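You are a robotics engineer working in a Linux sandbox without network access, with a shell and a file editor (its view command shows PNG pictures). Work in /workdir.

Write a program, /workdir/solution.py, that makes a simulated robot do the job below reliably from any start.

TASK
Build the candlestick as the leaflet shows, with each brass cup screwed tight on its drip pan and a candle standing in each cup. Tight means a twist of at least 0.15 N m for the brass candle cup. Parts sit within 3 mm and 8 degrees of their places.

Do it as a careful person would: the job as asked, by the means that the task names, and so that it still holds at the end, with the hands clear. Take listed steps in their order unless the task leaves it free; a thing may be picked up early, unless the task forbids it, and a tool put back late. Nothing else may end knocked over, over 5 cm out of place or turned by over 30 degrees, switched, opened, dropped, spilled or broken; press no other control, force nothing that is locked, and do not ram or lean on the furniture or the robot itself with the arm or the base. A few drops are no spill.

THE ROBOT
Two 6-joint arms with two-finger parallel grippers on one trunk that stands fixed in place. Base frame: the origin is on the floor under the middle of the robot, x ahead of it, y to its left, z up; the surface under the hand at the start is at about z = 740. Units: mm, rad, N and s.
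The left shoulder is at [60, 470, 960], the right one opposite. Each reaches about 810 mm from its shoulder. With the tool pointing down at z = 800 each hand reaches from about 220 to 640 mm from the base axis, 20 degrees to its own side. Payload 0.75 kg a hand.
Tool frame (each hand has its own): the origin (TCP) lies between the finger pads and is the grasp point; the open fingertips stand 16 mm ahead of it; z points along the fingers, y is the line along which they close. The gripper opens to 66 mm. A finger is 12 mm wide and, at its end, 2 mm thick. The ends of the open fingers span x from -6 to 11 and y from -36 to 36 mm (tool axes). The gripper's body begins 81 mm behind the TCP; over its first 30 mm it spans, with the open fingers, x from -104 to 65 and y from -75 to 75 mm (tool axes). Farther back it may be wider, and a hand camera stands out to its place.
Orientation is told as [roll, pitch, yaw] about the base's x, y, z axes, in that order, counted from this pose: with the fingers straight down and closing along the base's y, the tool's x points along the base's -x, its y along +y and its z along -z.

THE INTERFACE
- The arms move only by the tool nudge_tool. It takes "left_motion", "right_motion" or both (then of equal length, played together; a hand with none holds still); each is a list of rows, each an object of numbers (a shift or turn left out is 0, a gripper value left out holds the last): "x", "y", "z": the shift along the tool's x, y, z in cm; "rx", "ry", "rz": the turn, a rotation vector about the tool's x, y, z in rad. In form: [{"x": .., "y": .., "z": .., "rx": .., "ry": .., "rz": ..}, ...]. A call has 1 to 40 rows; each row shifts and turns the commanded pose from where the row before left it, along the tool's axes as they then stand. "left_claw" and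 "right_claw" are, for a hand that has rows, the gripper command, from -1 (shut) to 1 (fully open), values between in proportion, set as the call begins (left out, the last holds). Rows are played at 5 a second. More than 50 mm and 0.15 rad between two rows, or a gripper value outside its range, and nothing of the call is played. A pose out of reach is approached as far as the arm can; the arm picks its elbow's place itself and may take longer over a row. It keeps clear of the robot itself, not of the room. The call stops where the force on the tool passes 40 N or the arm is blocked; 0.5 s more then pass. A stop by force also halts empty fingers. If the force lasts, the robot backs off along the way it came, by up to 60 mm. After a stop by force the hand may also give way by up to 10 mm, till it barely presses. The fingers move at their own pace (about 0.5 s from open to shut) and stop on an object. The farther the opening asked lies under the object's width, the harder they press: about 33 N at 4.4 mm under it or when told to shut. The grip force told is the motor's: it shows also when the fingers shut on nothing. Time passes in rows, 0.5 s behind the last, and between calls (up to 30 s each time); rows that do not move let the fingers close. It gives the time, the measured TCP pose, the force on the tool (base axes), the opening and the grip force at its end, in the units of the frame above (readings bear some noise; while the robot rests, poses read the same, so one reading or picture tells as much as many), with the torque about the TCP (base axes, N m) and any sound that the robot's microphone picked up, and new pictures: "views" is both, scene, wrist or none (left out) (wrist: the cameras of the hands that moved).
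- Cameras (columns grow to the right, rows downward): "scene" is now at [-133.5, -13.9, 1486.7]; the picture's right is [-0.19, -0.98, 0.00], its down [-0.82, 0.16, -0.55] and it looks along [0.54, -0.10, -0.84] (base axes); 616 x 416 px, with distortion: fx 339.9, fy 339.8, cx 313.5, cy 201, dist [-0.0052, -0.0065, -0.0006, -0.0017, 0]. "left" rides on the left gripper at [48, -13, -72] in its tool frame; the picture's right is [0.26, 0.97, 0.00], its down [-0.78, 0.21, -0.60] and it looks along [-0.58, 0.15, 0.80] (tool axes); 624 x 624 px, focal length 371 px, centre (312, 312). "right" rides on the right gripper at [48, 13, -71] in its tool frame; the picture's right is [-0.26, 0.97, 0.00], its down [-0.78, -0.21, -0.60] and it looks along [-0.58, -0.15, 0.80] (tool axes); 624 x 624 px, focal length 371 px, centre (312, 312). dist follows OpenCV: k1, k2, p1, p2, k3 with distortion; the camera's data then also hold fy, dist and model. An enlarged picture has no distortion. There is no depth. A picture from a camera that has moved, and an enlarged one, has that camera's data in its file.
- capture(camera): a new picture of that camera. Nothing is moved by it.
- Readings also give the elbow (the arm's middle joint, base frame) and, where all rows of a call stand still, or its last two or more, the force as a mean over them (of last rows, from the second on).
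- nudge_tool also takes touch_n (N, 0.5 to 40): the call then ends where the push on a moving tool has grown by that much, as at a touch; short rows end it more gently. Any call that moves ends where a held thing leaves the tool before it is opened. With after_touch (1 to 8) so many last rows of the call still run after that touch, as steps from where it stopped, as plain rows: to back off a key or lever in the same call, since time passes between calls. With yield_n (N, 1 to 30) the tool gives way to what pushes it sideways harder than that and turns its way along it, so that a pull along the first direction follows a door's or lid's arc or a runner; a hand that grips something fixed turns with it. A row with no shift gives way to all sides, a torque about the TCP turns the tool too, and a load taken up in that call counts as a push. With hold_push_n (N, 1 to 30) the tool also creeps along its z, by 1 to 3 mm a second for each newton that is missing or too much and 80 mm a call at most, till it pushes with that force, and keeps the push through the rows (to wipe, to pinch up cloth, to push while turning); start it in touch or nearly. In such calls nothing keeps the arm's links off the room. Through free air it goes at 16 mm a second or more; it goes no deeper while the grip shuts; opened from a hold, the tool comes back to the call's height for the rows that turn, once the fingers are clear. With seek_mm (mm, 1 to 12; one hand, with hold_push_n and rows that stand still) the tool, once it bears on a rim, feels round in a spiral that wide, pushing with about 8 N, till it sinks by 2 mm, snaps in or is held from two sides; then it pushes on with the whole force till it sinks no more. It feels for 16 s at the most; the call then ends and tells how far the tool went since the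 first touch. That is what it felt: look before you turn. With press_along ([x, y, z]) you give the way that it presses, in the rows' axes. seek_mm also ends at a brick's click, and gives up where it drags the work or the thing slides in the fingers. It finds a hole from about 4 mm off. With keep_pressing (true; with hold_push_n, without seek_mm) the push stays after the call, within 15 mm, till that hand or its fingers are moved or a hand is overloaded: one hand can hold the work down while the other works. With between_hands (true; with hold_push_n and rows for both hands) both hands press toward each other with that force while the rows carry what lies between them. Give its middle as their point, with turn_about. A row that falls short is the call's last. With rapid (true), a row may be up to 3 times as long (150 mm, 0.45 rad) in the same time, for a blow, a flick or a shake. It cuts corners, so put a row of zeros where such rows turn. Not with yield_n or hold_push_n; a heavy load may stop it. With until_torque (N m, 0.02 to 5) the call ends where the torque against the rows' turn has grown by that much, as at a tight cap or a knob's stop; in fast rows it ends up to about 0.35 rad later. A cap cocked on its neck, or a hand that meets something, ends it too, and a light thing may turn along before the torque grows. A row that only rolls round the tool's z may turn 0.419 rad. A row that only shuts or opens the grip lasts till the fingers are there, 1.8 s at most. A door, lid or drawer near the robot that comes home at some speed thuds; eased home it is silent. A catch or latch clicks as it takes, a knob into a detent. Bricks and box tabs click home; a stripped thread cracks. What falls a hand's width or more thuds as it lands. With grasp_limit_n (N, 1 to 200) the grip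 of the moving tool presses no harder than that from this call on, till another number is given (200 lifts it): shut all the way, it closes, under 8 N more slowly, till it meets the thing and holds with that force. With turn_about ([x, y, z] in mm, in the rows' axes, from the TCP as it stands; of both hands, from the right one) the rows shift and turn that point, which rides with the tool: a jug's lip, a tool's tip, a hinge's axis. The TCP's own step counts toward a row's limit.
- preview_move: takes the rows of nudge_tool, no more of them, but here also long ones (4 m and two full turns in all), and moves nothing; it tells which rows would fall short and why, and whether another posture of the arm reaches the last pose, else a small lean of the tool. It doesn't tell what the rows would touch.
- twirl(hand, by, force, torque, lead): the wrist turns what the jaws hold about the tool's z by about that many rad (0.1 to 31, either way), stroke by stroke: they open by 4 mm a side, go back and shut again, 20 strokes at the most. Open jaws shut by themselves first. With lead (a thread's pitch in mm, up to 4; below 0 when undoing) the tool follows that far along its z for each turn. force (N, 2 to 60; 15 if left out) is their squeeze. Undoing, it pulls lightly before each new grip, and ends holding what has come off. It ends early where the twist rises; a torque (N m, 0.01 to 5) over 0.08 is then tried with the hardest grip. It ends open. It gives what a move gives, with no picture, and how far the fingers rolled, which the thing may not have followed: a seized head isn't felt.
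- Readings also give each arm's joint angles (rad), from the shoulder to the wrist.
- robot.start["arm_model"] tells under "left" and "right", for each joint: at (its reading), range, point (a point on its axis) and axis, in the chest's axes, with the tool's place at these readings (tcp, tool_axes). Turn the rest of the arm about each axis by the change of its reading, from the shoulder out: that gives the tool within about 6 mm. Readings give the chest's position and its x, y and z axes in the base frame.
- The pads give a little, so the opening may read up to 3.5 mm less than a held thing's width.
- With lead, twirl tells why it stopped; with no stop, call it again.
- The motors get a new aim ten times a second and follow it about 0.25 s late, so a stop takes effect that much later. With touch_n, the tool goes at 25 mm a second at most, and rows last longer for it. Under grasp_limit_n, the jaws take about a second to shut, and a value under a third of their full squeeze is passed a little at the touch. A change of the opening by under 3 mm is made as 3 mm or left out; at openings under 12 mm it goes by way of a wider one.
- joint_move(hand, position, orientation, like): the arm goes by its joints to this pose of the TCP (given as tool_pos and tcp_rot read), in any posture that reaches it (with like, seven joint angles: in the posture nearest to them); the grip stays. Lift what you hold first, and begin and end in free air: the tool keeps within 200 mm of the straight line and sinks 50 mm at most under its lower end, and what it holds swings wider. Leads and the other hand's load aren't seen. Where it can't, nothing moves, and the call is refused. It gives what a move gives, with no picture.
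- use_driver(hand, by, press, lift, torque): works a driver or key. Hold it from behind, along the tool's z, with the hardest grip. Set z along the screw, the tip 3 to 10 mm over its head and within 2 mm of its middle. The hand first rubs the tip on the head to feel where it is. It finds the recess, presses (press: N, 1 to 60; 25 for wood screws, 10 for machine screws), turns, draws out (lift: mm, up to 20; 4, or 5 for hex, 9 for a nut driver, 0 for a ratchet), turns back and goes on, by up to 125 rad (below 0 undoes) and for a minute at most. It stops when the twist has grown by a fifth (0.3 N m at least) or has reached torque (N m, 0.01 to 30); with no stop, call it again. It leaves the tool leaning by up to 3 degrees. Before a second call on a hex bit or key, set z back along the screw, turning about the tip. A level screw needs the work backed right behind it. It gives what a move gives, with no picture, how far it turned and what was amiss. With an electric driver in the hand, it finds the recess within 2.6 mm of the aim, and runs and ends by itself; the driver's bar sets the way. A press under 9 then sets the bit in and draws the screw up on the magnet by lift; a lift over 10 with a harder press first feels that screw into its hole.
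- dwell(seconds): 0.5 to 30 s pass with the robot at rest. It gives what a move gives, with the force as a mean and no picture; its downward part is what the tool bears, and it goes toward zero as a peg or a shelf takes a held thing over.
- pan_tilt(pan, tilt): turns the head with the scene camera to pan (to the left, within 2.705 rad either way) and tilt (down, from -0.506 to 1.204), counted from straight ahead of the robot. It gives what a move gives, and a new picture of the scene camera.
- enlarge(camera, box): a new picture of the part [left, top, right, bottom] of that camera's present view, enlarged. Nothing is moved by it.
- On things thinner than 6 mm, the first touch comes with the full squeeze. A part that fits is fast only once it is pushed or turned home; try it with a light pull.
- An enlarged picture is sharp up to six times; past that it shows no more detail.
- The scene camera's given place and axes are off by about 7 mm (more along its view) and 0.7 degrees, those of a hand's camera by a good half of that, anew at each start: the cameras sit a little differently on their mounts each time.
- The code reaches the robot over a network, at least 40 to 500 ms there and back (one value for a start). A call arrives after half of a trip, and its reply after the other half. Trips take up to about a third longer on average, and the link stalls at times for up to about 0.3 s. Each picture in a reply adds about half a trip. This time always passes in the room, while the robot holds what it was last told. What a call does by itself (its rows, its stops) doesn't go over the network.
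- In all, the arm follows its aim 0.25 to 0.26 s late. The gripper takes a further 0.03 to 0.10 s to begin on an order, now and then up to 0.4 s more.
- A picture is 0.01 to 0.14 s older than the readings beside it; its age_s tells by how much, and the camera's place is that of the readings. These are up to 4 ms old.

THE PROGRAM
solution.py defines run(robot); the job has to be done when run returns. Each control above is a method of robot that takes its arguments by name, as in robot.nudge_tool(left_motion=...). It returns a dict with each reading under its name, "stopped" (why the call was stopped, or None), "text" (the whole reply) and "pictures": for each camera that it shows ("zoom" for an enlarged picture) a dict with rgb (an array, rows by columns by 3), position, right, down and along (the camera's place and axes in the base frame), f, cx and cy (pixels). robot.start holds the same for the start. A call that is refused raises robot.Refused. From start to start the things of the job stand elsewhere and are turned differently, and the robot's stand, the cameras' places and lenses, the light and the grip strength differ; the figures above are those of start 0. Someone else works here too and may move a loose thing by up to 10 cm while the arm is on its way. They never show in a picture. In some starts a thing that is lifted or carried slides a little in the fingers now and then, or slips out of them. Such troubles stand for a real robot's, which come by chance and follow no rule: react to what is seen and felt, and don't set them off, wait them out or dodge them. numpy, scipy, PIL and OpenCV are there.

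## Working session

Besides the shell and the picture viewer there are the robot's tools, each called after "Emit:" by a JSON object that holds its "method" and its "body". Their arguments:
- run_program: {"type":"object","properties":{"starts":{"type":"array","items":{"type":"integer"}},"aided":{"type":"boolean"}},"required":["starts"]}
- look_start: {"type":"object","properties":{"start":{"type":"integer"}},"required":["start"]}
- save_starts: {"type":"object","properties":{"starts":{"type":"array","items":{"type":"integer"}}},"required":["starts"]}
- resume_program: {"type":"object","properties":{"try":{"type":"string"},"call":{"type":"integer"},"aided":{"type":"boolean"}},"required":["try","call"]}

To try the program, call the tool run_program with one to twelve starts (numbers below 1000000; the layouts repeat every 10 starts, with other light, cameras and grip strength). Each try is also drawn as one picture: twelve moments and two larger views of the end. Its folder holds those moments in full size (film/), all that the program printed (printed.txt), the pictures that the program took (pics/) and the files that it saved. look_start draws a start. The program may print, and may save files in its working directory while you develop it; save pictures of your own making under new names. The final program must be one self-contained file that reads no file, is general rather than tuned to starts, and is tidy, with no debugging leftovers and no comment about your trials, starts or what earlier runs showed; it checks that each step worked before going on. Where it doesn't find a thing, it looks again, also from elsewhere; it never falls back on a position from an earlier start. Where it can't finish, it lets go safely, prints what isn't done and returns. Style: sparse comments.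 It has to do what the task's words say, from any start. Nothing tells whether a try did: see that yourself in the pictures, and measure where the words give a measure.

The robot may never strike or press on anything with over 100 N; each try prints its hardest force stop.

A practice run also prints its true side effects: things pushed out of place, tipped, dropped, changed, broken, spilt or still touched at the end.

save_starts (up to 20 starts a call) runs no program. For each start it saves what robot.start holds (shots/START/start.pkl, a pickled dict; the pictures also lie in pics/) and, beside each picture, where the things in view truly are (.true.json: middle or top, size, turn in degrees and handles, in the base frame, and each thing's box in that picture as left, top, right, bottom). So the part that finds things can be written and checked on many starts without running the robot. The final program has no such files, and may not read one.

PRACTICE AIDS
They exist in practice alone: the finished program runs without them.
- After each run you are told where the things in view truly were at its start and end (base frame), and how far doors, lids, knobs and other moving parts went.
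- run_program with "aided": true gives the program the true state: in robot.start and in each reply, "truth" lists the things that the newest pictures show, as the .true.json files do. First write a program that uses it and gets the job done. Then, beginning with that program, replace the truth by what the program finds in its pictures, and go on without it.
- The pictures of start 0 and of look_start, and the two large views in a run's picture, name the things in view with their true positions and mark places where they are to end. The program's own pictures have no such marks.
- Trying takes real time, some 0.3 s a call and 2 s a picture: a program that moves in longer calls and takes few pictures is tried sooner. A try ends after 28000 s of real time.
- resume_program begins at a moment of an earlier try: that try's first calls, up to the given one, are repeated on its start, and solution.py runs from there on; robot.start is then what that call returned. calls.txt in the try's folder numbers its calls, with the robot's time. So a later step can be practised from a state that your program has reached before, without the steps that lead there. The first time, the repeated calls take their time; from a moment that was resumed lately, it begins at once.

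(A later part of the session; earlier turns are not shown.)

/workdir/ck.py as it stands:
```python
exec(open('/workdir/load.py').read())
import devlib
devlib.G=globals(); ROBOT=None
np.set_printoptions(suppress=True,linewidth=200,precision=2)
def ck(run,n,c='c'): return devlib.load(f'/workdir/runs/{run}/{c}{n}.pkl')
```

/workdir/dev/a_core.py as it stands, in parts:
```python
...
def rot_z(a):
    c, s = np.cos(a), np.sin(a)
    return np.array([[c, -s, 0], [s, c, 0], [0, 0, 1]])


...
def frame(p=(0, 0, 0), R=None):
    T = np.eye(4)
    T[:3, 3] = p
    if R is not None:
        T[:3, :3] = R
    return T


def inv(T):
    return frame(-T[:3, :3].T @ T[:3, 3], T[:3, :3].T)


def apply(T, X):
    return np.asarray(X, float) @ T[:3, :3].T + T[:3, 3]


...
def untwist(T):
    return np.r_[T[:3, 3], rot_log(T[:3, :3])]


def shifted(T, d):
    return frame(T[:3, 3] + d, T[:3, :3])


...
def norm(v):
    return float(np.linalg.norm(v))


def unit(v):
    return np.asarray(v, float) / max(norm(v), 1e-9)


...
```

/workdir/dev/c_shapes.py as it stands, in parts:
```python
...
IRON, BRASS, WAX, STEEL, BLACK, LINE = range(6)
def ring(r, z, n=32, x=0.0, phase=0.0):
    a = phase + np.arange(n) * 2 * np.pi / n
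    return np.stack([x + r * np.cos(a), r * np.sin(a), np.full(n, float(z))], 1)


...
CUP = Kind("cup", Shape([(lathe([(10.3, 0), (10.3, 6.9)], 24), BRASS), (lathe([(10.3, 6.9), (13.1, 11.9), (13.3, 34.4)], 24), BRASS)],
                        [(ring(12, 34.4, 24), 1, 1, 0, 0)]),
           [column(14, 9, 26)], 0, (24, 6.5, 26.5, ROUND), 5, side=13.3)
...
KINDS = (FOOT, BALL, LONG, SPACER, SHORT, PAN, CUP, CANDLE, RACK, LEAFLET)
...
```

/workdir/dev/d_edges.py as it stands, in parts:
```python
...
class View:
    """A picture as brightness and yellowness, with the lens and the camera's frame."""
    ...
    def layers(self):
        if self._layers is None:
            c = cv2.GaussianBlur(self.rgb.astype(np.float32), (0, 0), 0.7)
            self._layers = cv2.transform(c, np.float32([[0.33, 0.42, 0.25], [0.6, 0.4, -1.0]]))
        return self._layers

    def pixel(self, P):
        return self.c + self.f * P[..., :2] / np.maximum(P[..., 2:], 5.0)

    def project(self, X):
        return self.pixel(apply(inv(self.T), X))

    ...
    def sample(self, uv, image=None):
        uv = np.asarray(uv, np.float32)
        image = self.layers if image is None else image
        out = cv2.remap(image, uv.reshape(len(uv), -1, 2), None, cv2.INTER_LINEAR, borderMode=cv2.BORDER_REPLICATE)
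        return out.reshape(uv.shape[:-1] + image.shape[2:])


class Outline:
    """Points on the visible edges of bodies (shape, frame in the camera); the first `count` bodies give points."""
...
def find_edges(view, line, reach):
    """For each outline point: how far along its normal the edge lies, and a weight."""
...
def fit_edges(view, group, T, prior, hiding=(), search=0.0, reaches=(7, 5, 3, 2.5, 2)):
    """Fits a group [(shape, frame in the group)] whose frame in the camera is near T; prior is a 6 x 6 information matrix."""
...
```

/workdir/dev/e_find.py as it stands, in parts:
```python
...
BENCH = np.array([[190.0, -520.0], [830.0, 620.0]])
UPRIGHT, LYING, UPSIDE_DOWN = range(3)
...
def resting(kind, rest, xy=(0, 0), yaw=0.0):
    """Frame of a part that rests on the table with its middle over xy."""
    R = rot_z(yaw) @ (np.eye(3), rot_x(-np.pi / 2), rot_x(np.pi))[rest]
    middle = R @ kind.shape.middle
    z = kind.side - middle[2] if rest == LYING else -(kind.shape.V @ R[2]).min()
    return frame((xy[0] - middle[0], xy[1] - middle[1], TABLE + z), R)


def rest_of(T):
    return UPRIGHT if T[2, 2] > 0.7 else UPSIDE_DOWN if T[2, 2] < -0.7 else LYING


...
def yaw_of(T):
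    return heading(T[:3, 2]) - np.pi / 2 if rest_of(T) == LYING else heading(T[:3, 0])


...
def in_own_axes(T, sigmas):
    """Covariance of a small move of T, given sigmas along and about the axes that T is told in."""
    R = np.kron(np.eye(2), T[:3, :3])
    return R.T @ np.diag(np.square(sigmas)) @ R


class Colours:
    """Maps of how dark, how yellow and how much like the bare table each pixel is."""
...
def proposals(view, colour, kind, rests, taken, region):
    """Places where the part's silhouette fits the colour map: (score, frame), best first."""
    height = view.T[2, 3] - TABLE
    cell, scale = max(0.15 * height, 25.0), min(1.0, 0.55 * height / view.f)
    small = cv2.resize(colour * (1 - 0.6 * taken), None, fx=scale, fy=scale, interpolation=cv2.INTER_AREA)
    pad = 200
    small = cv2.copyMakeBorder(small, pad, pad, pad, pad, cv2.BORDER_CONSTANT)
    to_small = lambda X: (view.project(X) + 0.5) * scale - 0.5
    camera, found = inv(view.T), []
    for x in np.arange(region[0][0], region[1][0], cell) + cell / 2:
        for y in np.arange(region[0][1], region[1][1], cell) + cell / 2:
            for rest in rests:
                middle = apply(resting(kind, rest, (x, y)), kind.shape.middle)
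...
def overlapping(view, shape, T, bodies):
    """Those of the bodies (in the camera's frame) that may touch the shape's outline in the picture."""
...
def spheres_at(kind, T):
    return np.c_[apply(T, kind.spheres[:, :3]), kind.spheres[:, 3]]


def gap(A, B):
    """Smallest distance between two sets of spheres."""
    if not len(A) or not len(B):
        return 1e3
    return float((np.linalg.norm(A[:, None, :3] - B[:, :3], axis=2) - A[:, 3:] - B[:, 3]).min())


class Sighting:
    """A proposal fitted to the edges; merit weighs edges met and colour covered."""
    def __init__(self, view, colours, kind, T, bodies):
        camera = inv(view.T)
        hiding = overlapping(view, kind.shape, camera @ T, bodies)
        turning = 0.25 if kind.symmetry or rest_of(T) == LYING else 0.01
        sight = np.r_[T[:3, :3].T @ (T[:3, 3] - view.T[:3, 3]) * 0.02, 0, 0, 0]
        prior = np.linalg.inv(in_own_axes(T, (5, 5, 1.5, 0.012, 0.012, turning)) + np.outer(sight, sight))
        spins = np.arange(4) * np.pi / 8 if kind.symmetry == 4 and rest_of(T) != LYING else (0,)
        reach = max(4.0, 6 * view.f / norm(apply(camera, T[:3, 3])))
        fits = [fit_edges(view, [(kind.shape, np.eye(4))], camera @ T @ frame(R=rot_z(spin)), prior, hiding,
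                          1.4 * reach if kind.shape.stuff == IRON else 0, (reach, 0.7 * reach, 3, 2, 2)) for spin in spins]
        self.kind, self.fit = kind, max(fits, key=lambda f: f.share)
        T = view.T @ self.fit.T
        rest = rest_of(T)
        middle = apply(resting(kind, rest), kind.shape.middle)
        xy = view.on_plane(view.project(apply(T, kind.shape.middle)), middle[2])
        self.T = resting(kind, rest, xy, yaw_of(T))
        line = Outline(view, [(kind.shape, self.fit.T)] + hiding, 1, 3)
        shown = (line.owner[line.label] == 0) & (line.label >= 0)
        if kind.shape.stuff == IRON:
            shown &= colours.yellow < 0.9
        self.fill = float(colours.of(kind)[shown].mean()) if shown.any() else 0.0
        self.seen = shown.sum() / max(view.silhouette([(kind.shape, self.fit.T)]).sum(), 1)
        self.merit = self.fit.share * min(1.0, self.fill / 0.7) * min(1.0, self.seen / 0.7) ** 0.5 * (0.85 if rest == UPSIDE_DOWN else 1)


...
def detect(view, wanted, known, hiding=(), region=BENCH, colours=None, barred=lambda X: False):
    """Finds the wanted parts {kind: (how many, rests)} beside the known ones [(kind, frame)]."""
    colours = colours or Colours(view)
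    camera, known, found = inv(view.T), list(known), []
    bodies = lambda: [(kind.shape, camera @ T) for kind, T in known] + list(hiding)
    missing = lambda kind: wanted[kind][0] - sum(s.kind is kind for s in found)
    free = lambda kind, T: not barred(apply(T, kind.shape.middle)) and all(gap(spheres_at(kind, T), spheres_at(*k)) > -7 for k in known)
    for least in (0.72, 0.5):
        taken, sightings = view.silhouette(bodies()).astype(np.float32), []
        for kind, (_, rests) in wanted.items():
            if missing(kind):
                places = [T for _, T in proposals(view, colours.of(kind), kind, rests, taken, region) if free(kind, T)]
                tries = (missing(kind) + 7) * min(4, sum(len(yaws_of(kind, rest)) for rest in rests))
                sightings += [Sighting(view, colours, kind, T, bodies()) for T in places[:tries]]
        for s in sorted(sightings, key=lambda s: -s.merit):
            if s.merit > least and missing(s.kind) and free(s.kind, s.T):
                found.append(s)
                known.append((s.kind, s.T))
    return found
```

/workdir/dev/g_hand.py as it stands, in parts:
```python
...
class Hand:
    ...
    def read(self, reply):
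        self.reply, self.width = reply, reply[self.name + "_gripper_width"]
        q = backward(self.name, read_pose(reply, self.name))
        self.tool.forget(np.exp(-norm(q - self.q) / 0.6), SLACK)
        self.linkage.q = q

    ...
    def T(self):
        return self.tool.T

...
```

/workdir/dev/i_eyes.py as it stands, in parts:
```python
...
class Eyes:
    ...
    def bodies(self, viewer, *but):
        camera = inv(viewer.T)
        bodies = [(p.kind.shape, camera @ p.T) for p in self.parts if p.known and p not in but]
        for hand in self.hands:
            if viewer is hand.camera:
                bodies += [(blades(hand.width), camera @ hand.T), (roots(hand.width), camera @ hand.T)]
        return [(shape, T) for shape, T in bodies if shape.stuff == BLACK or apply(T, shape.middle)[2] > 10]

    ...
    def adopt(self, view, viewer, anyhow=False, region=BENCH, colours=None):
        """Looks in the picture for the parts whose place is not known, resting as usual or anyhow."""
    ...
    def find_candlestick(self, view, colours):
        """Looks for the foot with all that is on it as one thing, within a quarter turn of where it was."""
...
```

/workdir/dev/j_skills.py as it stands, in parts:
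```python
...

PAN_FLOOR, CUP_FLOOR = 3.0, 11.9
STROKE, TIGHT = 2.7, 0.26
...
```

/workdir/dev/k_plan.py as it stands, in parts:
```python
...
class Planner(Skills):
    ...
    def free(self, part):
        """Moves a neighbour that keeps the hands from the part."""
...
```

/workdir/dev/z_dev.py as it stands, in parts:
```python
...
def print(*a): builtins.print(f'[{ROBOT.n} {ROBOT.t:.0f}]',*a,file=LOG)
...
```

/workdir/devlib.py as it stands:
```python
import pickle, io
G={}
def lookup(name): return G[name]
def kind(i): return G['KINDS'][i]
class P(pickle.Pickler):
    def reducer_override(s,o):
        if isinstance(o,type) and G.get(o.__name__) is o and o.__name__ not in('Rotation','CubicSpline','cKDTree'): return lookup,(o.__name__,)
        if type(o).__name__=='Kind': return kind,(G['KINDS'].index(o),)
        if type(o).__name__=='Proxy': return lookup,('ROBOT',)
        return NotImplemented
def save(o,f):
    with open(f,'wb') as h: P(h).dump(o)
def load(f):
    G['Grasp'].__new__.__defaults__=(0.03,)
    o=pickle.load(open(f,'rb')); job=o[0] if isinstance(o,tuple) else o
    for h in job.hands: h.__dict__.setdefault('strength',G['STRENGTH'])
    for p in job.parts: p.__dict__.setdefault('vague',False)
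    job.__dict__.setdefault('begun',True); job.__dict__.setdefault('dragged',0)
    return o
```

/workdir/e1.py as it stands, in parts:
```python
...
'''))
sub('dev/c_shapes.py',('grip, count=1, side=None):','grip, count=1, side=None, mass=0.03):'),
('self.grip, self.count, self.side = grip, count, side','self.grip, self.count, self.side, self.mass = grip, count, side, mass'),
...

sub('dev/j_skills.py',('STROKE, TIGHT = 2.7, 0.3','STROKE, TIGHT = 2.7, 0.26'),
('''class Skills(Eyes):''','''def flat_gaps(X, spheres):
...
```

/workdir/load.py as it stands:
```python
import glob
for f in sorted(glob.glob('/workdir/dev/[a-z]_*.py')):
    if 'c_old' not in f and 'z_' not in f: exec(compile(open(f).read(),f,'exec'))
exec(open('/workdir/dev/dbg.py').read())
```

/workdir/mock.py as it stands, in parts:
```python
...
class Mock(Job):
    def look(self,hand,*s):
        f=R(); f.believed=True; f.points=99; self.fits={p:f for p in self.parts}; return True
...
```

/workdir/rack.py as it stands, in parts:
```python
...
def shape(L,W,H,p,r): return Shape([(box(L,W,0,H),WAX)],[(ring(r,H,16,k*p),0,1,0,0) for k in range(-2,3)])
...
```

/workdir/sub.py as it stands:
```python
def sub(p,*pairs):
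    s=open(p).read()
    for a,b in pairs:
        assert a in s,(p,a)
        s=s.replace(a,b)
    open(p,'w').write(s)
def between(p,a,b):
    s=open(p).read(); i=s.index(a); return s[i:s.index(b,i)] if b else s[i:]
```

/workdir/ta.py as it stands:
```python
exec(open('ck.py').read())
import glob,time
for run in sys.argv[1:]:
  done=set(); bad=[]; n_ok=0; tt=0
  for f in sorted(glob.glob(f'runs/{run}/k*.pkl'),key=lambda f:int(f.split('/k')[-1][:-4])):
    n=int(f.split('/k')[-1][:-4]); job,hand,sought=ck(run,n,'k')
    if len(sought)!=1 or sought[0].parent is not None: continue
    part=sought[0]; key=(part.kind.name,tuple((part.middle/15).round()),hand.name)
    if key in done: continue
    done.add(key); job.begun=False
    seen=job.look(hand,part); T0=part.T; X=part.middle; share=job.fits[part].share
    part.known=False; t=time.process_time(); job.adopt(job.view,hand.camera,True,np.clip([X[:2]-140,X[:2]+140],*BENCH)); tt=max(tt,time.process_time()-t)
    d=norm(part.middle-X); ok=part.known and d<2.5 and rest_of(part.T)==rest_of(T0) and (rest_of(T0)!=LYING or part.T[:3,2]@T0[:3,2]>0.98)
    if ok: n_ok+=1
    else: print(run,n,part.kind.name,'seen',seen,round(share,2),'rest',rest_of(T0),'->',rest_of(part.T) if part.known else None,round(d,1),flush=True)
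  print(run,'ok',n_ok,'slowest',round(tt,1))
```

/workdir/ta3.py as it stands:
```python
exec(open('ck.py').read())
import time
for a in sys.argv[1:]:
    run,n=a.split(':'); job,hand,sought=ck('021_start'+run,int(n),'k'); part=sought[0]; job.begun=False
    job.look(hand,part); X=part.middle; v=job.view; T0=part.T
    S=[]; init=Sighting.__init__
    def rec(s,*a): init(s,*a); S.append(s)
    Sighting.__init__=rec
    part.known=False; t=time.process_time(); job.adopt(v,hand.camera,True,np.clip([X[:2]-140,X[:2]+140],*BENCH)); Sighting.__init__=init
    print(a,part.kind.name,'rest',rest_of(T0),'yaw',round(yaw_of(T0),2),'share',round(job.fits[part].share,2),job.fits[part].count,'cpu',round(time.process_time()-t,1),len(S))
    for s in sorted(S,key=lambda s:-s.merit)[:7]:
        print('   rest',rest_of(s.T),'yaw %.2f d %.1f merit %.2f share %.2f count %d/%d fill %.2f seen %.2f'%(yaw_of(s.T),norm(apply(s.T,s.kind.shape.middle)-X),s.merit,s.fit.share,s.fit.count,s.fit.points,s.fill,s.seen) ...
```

```bash
cd /workdir; cp -r dev dev_bak3; cat > e2.py <<'EOF'
exec(open('sub.py').read())
sub('dev/e_find.py',
(between('dev/e_find.py','        turning = 0.25 if','        T = view.T @ self.fit.T'),
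'''        lying, scale = rest_of(T) == LYING, view.f / norm(apply(camera, T[:3, 3]))
        lean = 0.12 if lying and kind is CUP and scale > 1.6 else 0.012
        sight = np.r_[T[:3, :3].T @ (T[:3, 3] - view.T[:3, 3]) * 0.02, 0, 0, 0]
        prior = np.linalg.inv(in_own_axes(T, (5, 5, 1.5, lean, lean, 0.25 if kind.symmetry or lying else 0.01)) + np.outer(sight, sight))
        spins = np.arange(4) * np.pi / 8 if kind.symmetry == 4 and not lying else (0,)
        reach = max(4.0, 6 * scale)
        fitted = lambda F, search, reaches: fit_edges(view, [(kind.shape, np.eye(4))], F, prior, hiding, search, reaches)
        fits = [fitted(camera @ T @ frame(R=rot_z(spin)), 1.4 * reach * (kind.shape.stuff == IRON), (reach, 0.7 * reach, 3, 2, 2)) for spin in spins]
        for _ in range(2 * (scale > 1.6)):
            best = max(fits, key=lambda f: f.share)
            fits += [fitted(best.T, reach, (5, 3.5, 3, 2)), fitted(best.T, 0, (7, 5, 3, 2))] if best.share > 0.2 else []
        self.kind, self.fit = kind, max(fits, key=lambda f: f.share)
'''),
('''        self.T = resting(kind, rest, xy, yaw_of(T))
''','''        self.T, self.evidence = resting(kind, rest, xy, yaw_of(T)), self.fit.count - self.fit.points / 3
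'''),
('''            if s.merit > least and missing(s.kind) and free(s.kind, s.T):
                found.append(s)
''','''            if s.merit > least and missing(s.kind) and free(s.kind, s.T):
                rivals = [r for r in sightings if r.kind is s.kind and r.merit > 0.7 * s.merit and gap(*[spheres_at(s.kind, o.T) for o in (r, s)]) < -15]
                s = max([s] + [r for r in rivals if rest_of(r.T) != rest_of(s.T) and free(r.kind, r.T)], key=lambda r: r.evidence)
                found.append(s)
'''),
('''    cell, scale = max(0.15 * height, 25.0), min(1.0, 0.55 * height / view.f)
''','''    cell, scale = max(0.15 * height, 25.0, 0.35 * kind.shape.radius), min(1.0, 0.55 * height / view.f, 14 * height / view.f / kind.shape.radius ** 0.75)
'''))
EOF
python3 e2.py; export OMP_NUM_THREADS=1; python3 ta3.py 6:55 8:39 8:96 3:165 6:1033 | awk '/^[0-9]/{n=0} n++<5'; python3 -c "
exec(open('load.py').read())
for k in KINDS: print(k.name, round(k.shape.radius), round(14/k.shape.radius**.75,2))"
```

```text
6:55 cup rest 0 yaw -2.87 share 0.64 88 cpu 1.2 10
   rest 2 yaw 0.00 d 4.3 merit 0.56 share 0.65 count 34/52 fill 0.87 seen 1.00
   rest 2 yaw 0.00 d 4.3 merit 0.56 share 0.65 count 34/52 fill 0.87 seen 1.00
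   rest 0 yaw 0.00 d 1.0 merit 0.51 share 0.51 count 66/130 fill 0.82 seen 1.00
   rest 0 yaw 0.00 d 1.0 merit 0.51 share 0.51 count 66/130 fill 0.82 seen 1.00
8:39 pan rest 0 yaw -0.0 share 0.71 190 cpu 0.9 10
   rest 2 yaw 0.00 d 1.5 merit 0.65 share 0.76 count 73/96 fill 0.86 seen 1.00
   rest 2 yaw 0.00 d 1.5 merit 0.65 share 0.76 count 73/96 fill 0.86 seen 1.00
   rest 2 yaw 0.00 d 1.4 merit 0.62 share 0.73 count 72/98 fill 0.86 seen 1.00
   rest 2 yaw 0.00 d 1.4 merit 0.62 share 0.73 count 72/98 fill 0.86 seen 1.00
8:96 cup rest 1 yaw 0.02 share 0.79 130 cpu 0.7 8
   rest 1 yaw 0.03 d 3.5 merit 0.95 share 0.95 count 152/160 fill 0.94 seen 1.00
   rest 1 yaw -3.06 d 2.9 merit 0.76 share 0.76 count 42/55 fill 0.94 seen 1.00
   rest 1 yaw -3.06 d 2.9 merit 0.72 share 0.72 count 41/57 fill 0.94 seen 1.00
   rest 1 yaw -0.37 d 4.3 merit 0.27 share 0.27 count 40/147 fill 0.81 seen 1.00
3:165 foot rest 0 yaw 0.02 share 0.76 161 cpu 0.3 1
   rest 0 yaw 0.17 d 2.1 merit 0.79 share 0.79 count 163/207 fill 0.82 seen 1.00
6:1033 cup rest 1 yaw -1.25 share 0.17 13 cpu 0.7 10
   rest 0 yaw 0.00 d 5.5 merit 0.87 share 0.87 count 120/138 fill 0.88 seen 1.00
   rest 2 yaw -0.00 d 7.9 merit 0.67 share 0.79 count 41/52 fill 0.95 seen 1.00
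   rest 1 yaw -1.00 d 9.5 merit 0.37 share 0.37 count 29/78 fill 0.77 seen 1.00
   rest 1 yaw -0.48 d 9.7 merit 0.32 share 0.32 count 23/72 fill 0.79 seen 1.00
foot 101 0.44
ball 25 1.27
long arm 131 0.36
spacer 20 1.47
short arm 94 0.46
pan 27 1.19
cup 22 1.39
candle 40 0.87
rack 137 0.35
leaflet 257 0.22
```

```bash
cd /workdir; cat > ta4.py <<'EOF'
exec(open('ck.py').read())
ims=[]
def draw(v,shape,f,hiding,X,t):
    line=Outline(v,[(shape,f.T)]+hiding,1,5); off,w=find_edges(v,line,2*1.3)
    u=v.project(X); k=2.6; M=np.array([[k,0,240-k*u[0]+1],[0,k,240-k*u[1]+1]]); im=cv2.warpAffine((255*(v.rgb/255.)**.7).astype(np.uint8),M,(480,480),flags=cv2.INTER_CUBIC)
    for q,o,ww in zip(line.uv,off,w): cv2.circle(im,tuple(np.round(M@np.r_[q,1]).astype(int).tolist()),2,(0,255,0) if abs(o)<1.2 and ww>.3 else (255,0,0) if ww>.3 else (0,0,255),-1)
    cv2.putText(im,t+' %.2f'%f.share,(4,16),0,.6,(255,255,0),2); ims.append(im)
for a in sys.argv[1:]:
    run,n=a.split(':'); job,hand,sought=ck('021_start'+run,int(n),'k'); part=sought[0]; job.begun=False
    job.look(hand,part); X=part.middle; v=job.view; f=job.fits[part]; T0=part.T
    hid=overlapping(v,part.kind.shape,f.T,job.bodies(hand.camera,part))
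    draw(v,part.kind.shape,f,hid,X,a+' look')
    S=[]; init=Sighting.__init__
    def rec(s,*a): init(s,*a); S.append(s)
    Sighting.__init__=rec
    part.known=False; job.adopt(v,hand.camera,True,np.clip([X[:2]-140,X[:2]+140],*BENCH)); Sighting.__init__=init
    s=max([s for s in S if rest_of(s.T)==rest_of(T0)],key=lambda s:s.merit); draw(v,part.kind.shape,s.fit,hid,X,'sight')
    print(untwist(inv(f.T)@s.fit.T), untwist(inv(T0)@v.T@f.T))
cv2.imwrite('m.png',np.vstack([np.hstack(ims[i:i+2]) for i in range(0,len(ims),2)])[...,::-1])
EOF
python3 ta4.py 6:55 8:39
```

```text
[-0.06  1.98 -4.89  0.   -0.01  2.87] [-0.14 -0.26  1.36 -0.    0.   -0.  ]
[ 0.42 -1.97 -3.08  0.02  0.    0.  ] [-0.17  0.45  1.26 -0.01 -0.   -0.  ]
```

View /workdir/m.png

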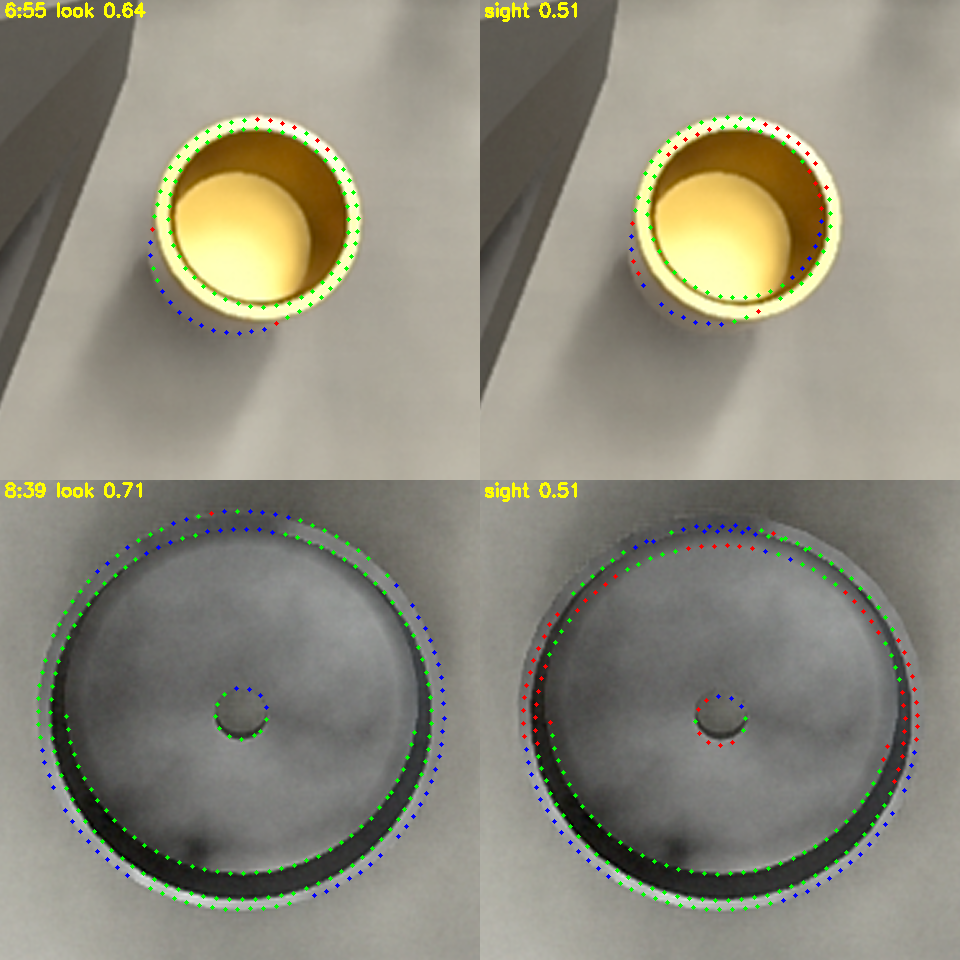

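```bash
cd /workdir; cat > cf.py <<'EOF'
exec(open('ck.py').read())
import glob
res=[]; ims=[]
for run in ('021_start6','021_start9','021_start8','021_start3'):
  for f in sorted(glob.glob(f'runs/{run}/k*.pkl'),key=lambda f:int(f.split('/k')[-1][:-4])):
    n=int(f.split('/k')[-1][:-4]); job,hand,sought=ck(run,n,'k')
    if len(sought)!=1 or sought[0].kind is not CUP or rest_of(sought[0].T)!=UPRIGHT or hand.held: continue
    part=sought[0]
    if not job.look(hand,part): continue
    v=job.view; T=job.fits[part].T; eye=inv(T)[:3,3]
    slope=np.hypot(*eye[:2])/(eye[2]-34.4)
    if not 0.15<slope<0.75: continue
    L=v.layers[...,0]; best=[]
    for z in np.arange(4,30,0.5):
        for r in np.arange(8,12.1,0.25):
            R=ring(r,z,72); keep=np.hypot(*(R+(eye-R)*(34.4-z)/(eye[2]-z))[:,:2].T)<11
            if keep.sum()<15: continue
            a=v.sample(v.pixel(apply(T,ring(r-0.4,z,72)))[keep],L); b=v.sample(v.pixel(apply(T,ring(r+0.4,z,72)))[keep],L)
            best.append((np.sqrt(np.abs(a-b)).mean(),z,r))
    s,z,r=max(best); print(run,n,'slope %.2f score %.1f z %.1f r %.2f'%(slope,s,z,r),flush=True)
    if len(ims)<8:
        u=v.project(part.middle); k=2.6; M=np.array([[k,0,160-k*u[0]+1],[0,k,160-k*u[1]+1]]); im=cv2.warpAffine(v.rgb,M,(320,320),flags=cv2.INTER_CUBIC)
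        for q in v.pixel(apply(T,ring(r,z,24))): cv2.circle(im,tuple(np.round(M@np.r_[q,1]).astype(int).tolist()),1,(0,0,255),-1)
        ims.append(im)
    res.append(z)
    if len(res)>=14: break
  if len(res)>=14: break
cv2.imwrite('m.png',np.vstack([np.hstack(ims[i:i+4]) for i in range(0,8,4)])[...,::-1])
EOF
timeout 500 python3 cf.py
```

```text
021_start6 55 slope 0.28 score 7.7 z 15.0 r 11.00
021_start6 75 slope 0.26 score 7.7 z 15.0 r 10.75
021_start6 93 slope 0.26 score 6.4 z 15.0 r 10.75
021_start6 139 slope 0.27 score 5.5 z 15.0 r 10.75
021_start6 523 slope 0.50 score 2.2 z 15.5 r 10.50
021_start6 594 slope 0.48 score 3.4 z 4.0 r 8.00
021_start6 624 slope 0.32 score 5.0 z 4.5 r 8.25
021_start6 642 slope 0.50 score 3.9 z 9.0 r 8.00
021_start6 671 slope 0.54 score 3.5 z 5.0 r 8.00
021_start6 679 slope 0.47 score 3.4 z 14.0 r 11.00
021_start6 696 slope 0.51 score 2.9 z 14.5 r 11.00
021_start6 704 slope 0.49 score 2.5 z 13.5 r 11.25
021_start6 724 slope 0.47 score 2.7 z 13.5 r 11.25
021_start6 742 slope 0.49 score 4.0 z 6.0 r 8.25
```

View /workdir/m.png

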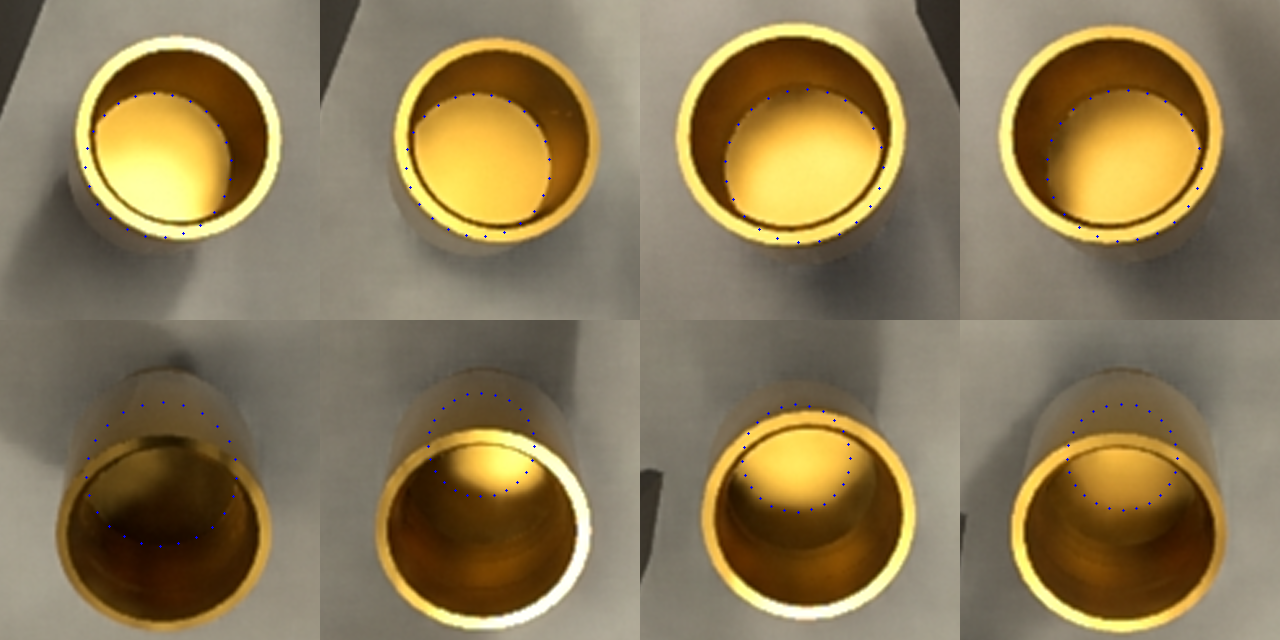

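```bash
cd /workdir; cat > e2.py <<'EOF'
exec(open('sub.py').read())
sub('dev/e_find.py',
('''            fits += [fitted(best.T, reach, (5, 3.5, 3, 2)), fitted(best.T, 0, (7, 5, 3, 2))] if best.share > 0.2 else []
''','''            middle = apply(best.T, kind.shape.middle)
            if 0.2 < best.share < 0.85:
                fits += [fitted(shifted(best.T, -nearer * unit(middle)), 6, (4, 3, 2)) for nearer in (-3, 3, 6)]
'''))
sub('dev/j_skills.py',('3.0, 11.9','3.0, 14.6'))
sub('dev/c_shapes.py',('[(ring(12, 34.4, 24), 1, 1, 0, 0)]','[(ring(12, 34.4, 24), 1, 1, 0, 0), (ring(13.3, 34.4, 24), 1, 1, 1, 2)]'))
EOF
python3 e2.py; export OMP_NUM_THREADS=1; python3 ta3.py 6:55 8:39 8:96 3:165 6:1033 | awk '/^[0-9]/{n=0} n++<4'; cat td.py; (timeout 500 python3 ta.py 021_start6 021_start3 > a.txt 2>&1 & timeout 500 python3 ta.py 021_start8 021_start9 > b.txt 2>&1; wait); cat a.txt b.txt
```

```text
6:55 cup rest 0 yaw -2.87 share 0.71 110 cpu 0.6 5
   rest 0 yaw 0.00 d 0.1 merit 0.85 share 0.85 count 124/146 fill 0.75 seen 1.00
   rest 2 yaw 0.00 d 3.8 merit 0.53 share 0.62 count 34/55 fill 0.86 seen 1.00
   rest 1 yaw -0.92 d 8.7 merit 0.30 share 0.31 count 25/81 fill 0.67 seen 1.00
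8:39 pan rest 0 yaw -0.0 share 0.71 190 cpu 0.8 10
   rest 0 yaw 0.00 d 0.1 merit 0.72 share 0.72 count 193/269 fill 0.81 seen 1.00
   rest 0 yaw 0.00 d 0.1 merit 0.72 share 0.72 count 193/269 fill 0.81 seen 1.00
   rest 2 yaw 0.00 d 1.4 merit 0.62 share 0.73 count 72/98 fill 0.86 seen 1.00
8:96 cup rest 1 yaw 0.04 share 0.96 182 cpu 0.5 7
   rest 1 yaw 0.03 d 3.0 merit 0.96 share 0.96 count 176/184 fill 0.94 seen 1.00
   rest 1 yaw -3.06 d 2.6 merit 0.74 share 0.74 count 39/53 fill 0.93 seen 1.00
   rest 1 yaw -3.06 d 2.6 merit 0.70 share 0.70 count 40/57 fill 0.94 seen 1.00
3:165 foot rest 0 yaw 0.02 share 0.76 161 cpu 0.2 1
   rest 0 yaw 0.17 d 2.2 merit 0.80 share 0.80 count 166/208 fill 0.82 seen 1.00
6:1033 cup rest 1 yaw -1.25 share 0.17 13 cpu 0.5 10
   rest 0 yaw -0.00 d 5.5 merit 0.90 share 0.90 count 130/145 fill 0.88 seen 1.00
   rest 2 yaw 0.00 d 7.9 merit 0.68 share 0.80 count 43/54 fill 0.95 seen 1.00
   rest 1 yaw -1.02 d 9.8 merit 0.34 share 0.34 count 27/79 fill 0.79 seen 1.00
for f in('a_core','b_arm','c_shapes','d_edges','e_find','dbg'): exec(open(f'/workdir/dev/{f}.py').read())
import time
ims=[]
for s in map(int,sys.argv[1:]):
    d=pickle.load(open(f'runs/006_start{s}/survey.pkl','rb'))
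    v=View.stitched(d['tiles'][1:],1100); t0=time.time()
    F=detect(v,{k:(k.count,(LYING,) if k is CUP else (UPRIGHT,)) for k in KINDS},[])
    print(s,len(F),round(time.time()-t0,1))
    out=[]
    for f in F:
        m=apply(f.T,f.kind.shape.middle); ts=[t for t in d['truth'] if f.kind.name.split()[0] in t['name'].replace('candle cup','cup').replace('candle arm','arm').replace('candlestick','')]
        t=min(ts,key=lambda t:norm(np.array(t['centre'])-m)) if ts else None
        e=norm(np.array(t['centre'])-m) if t else -1
        dy=np.degrees(wrap(heading(f.T[:3,0])-np.radians(t['yaw']),2*np.pi/f.kind.symmetry)) if f.kind.symmetry and t else None
        out.append(f"{f.kind.name[:3]} {f.fit.share:.2f}/{f.fill:.2f}"+(f" e{e:.0f}" if f.kind is not CUP else '')+(f" y{dy:.0f}" if dy is not None else ''))
    print(' | '.join(o for o,f in zip(out,F) if f.merit<0.8 or f.kind is RACK))
    ims.append(draw(v,[(f.kind.shape,f.fit.T) for f in F],gamma=1,step=2))
    pickle.dump([(f.kind.name,f.T) for f in F],open(f'/tmp/det{s}.pkl','wb'))
cv2.imwrite('m.png',np.vstack([i[:600,:1440] for i in ims[:3]])[...,::-1])
021_start6 141 foot seen True 0.83 rest 0 -> 0 4.0
021_start6 151 foot seen True 0.79 rest 0 -> 0 4.0
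021_start6 1033 cup seen False 0.17 rest 1 -> 0 5.5
021_start6 ok 22 slowest 4.9
021_start3 ok 18 slowest 4.5
021_start8 96 cup seen True 0.96 rest 1 -> 1 3.3
021_start8 ok 19 slowest 4.6
021_start9 133 foot seen True 0.83 rest 0 -> 0 3.9
021_start9 ok 16 slowest 2.1
```

```bash
cd /workdir; export OMP_NUM_THREADS=1; sed -i 's/for k in KINDS},\[\])/for k in KINDS[:-1]},[])/' td.py; (timeout 500 python3 td.py 0 1 2 3 4 > a.txt 2>&1 & timeout 500 python3 td.py 5 6 7 8 9 > b.txt 2>&1; wait); cat a.txt b.txt; ls runs/021_start6/s*.pkl runs/021_start9/s*.pkl runs/021_start8/s*.pkl; ls runs/021_start6/c*.pkl | tr '\n' ' '
```

```text
0 21 9.4
rac 0.94/0.89 e-1 | pan 0.72/0.99 e33 | pan 0.58/1.00 e32
1 21 9.0
rac 0.97/0.88 e-1 | can 0.79/0.94 e7 | pan 0.74/0.99 e20 | pan 0.57/1.00 e13
2 21 9.0
rac 0.97/0.87 e-1 | pan 0.79/0.98 e6 | pan 0.79/0.99 e6 | pan 0.79/0.98 e7
3 21 8.9
rac 0.94/0.89 e-1 | pan 0.78/0.99 e4 | pan 0.78/0.98 e1 | pan 0.78/0.98 e4
4 21 9.3
rac 0.97/0.87 e-1 | pan 0.73/0.98 e6
5 21 9.4
rac 0.92/0.87 e-1 | pan 0.77/0.97 e15
6 21 8.8
rac 0.98/0.86 e-1 | pan 0.80/0.98 e17 | pan 0.79/0.98 e19 | pan 0.78/0.98 e22 | pan 0.77/0.97 e23
7 21 9.3
rac 1.00/0.86 e-1 | pan 0.79/0.98 e29 | pan 0.78/0.98 e28
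8 21 9.6
rac 0.99/0.87 e-1 | cup 0.78/0.96 | pan 0.68/0.98 e10 | pan 0.59/0.99 e10
9 21 9.7
rac 0.96/0.87 e-1
runs/021_start6/s1040.pkl
runs/021_start6/s1048.pkl
runs/021_start6/s1054.pkl
runs/021_start6/s1060.pkl
runs/021_start6/s1066.pkl
runs/021_start6/s1072.pkl
runs/021_start6/s1078.pkl
runs/021_start6/s1084.pkl
runs/021_start6/s1090.pkl
runs/021_start6/s592.pkl
runs/021_start6/s631.pkl
runs/021_start6/s678.pkl
runs/021_start6/s703.pkl
runs/021_start6/s731.pkl
runs/021_start6/s777.pkl
runs/021_start6/s9.pkl
runs/021_start6/s927.pkl
runs/021_start8/s103.pkl
runs/021_start8/s59.pkl
runs/021_start8/s9.pkl
runs/021_start9/s9.pkl
runs/021_start6/c1031.pkl runs/021_start6/c1033.pkl runs/021_start6/c1041.pkl runs/021_start6/c1048.pkl runs/021_start6/c1054.pkl runs/021_start6/c1060.pkl runs/021_start6/c1066.pkl runs/021_start6/c107.pkl runs/021_start6/c1072.pkl runs/021_start6/c1078.pkl runs/021_start6/c1084.pkl runs/021_start6/c124.pkl runs/021_start6/c139.pkl runs/021_start6/c151.pkl runs/021_start6/c16.pkl runs/021_start6/c231.pkl runs/021_start6/c293.pkl runs/021_start6/c326.pkl runs/021_start6/c359.pkl runs/021_start6/c38.pkl runs/021_start6/c396.pkl runs/021_start6/c422.pkl runs/021_start6/c451.pkl runs/021_start6/c476.pkl runs/021_start6/c499.pkl runs/021_start6/c522.pkl runs/021_start6/c55.pkl runs/021_start6/c582.pkl runs/021_start6/c585.pkl runs/021_start6/c613.pkl runs/021_start6/c661.pkl runs/021_start6/c686.pkl runs/021_start6/c714.pkl runs/021_start6/c75.pkl runs/021_start6/c761.pkl runs/021_start6/c833.pkl runs/021_start6/c849.pkl runs/021_start6/c910.pkl runs/021_start6/c919.pkl runs/021_start6/c920.pkl runs/021_start6/c93.pkl runs/021_start6/c978.pkl 
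```

```bash
cd /workdir; export OMP_NUM_THREADS=1; cat > fc.py <<'EOF'
exec(open('ck.py').read())
import pickle,time
ims=[]
for c,s in ((585,592),(613,631),(761,777),(920,927),(1033,1040)):
  for move in ((0,0,0),(50,-60,0.5)):
    job=ck('021_start6',c); rgb,f,cc,T=pickle.load(open(f'runs/021_start6/s{s}.pkl','rb')); v=View(rgb,f,*cc,job.scene.T)
    T0=job.foot.T; job.foot.local=frame(T0[:3,3]+(move[0],move[1],0),rot_z(move[2])@T0[:3,:3])
    S=[]; init=Sighting.__init__
    def rec(s,*a): init(s,*a); S.append(s)
    Sighting.__init__=rec
    t=time.process_time(); job.find_candlestick(v,Colours(v)); Sighting.__init__=init
    print(c,move,'->',untwist(inv(T0)@job.foot.T)[[0,1,5]],round(time.process_time()-t,1),[(round(s.merit,2),round(s.fit.share,2),round(s.fill,2)) for s in sorted(S,key=lambda s:-s.merit)[:3]],len(S))
  img=v.rgb.copy()
  for p in job.parts:
    if p.mounted or p is job.foot:
        for q in Outline(v,[(p.kind.shape,inv(v.T)@p.T)]+job.bodies(job.scene,p),1,4).uv: cv2.circle(img,(int(q[0]),int(q[1])),1,(0,255,0),-1)
  u=v.project(job.foot.middle).astype(int); ims.append(cv2.getRectSubPix(img,(440,440),tuple(map(float,u))))
cv2.imwrite('m.png',np.hstack(ims[::2])[...,::-1])
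EOF
python3 fc.py
```

```text
585 (0, 0, 0) -> [ 6.32  3.91 -0.33] 3.7 [(0.51, 0.51, 0.74), (0.51, 0.51, 0.74), (0.22, 0.29, 0.53)] 64
585 (50, -60, 0.5) -> [ 6.73  3.29 -0.35] 3.7 [(0.57, 0.57, 0.74), (0.57, 0.57, 0.74), (0.21, 0.28, 0.53)] 64
613 (0, 0, 0) -> [0. 0. 0.] 3.4 [(0.41, 0.41, 0.75), (0.41, 0.41, 0.75), (0.24, 0.28, 0.6)] 64
613 (50, -60, 0.5) -> [-1.26 -7.16 -0.15] 3.5 [(0.5, 0.5, 0.75), (0.5, 0.5, 0.75), (0.24, 0.29, 0.59)] 64
761 (0, 0, 0) -> [ 5.34 -6.93  0.1 ] 3.7 [(0.64, 0.64, 0.71), (0.64, 0.64, 0.71), (0.24, 0.3, 0.56)] 64
761 (50, -60, 0.5) -> [ 5.33 -6.97  0.1 ] 3.0 [(0.63, 0.63, 0.71), (0.63, 0.63, 0.71), (0.41, 0.43, 0.67)] 50
920 (0, 0, 0) -> [0. 0. 0.] 1.9 [(0.8, 0.8, 0.78), (0.24, 0.29, 0.57), (0.24, 0.29, 0.58)] 32
920 (50, -60, 0.5) -> [ 0.52 -0.2  -0.  ] 1.7 [(0.8, 0.8, 0.78), (0.26, 0.31, 0.58), (0.24, 0.31, 0.55)] 28
1033 (0, 0, 0) -> [0. 0. 0.] 1.9 [(0.74, 0.74, 0.83), (0.25, 0.31, 0.58), (0.24, 0.28, 0.59)] 32
1033 (50, -60, 0.5) -> [-0.28 -0.06  0.01] 2.0 [(0.74, 0.74, 0.83), (0.3, 0.36, 0.59), (0.2, 0.27, 0.52)] 32
```

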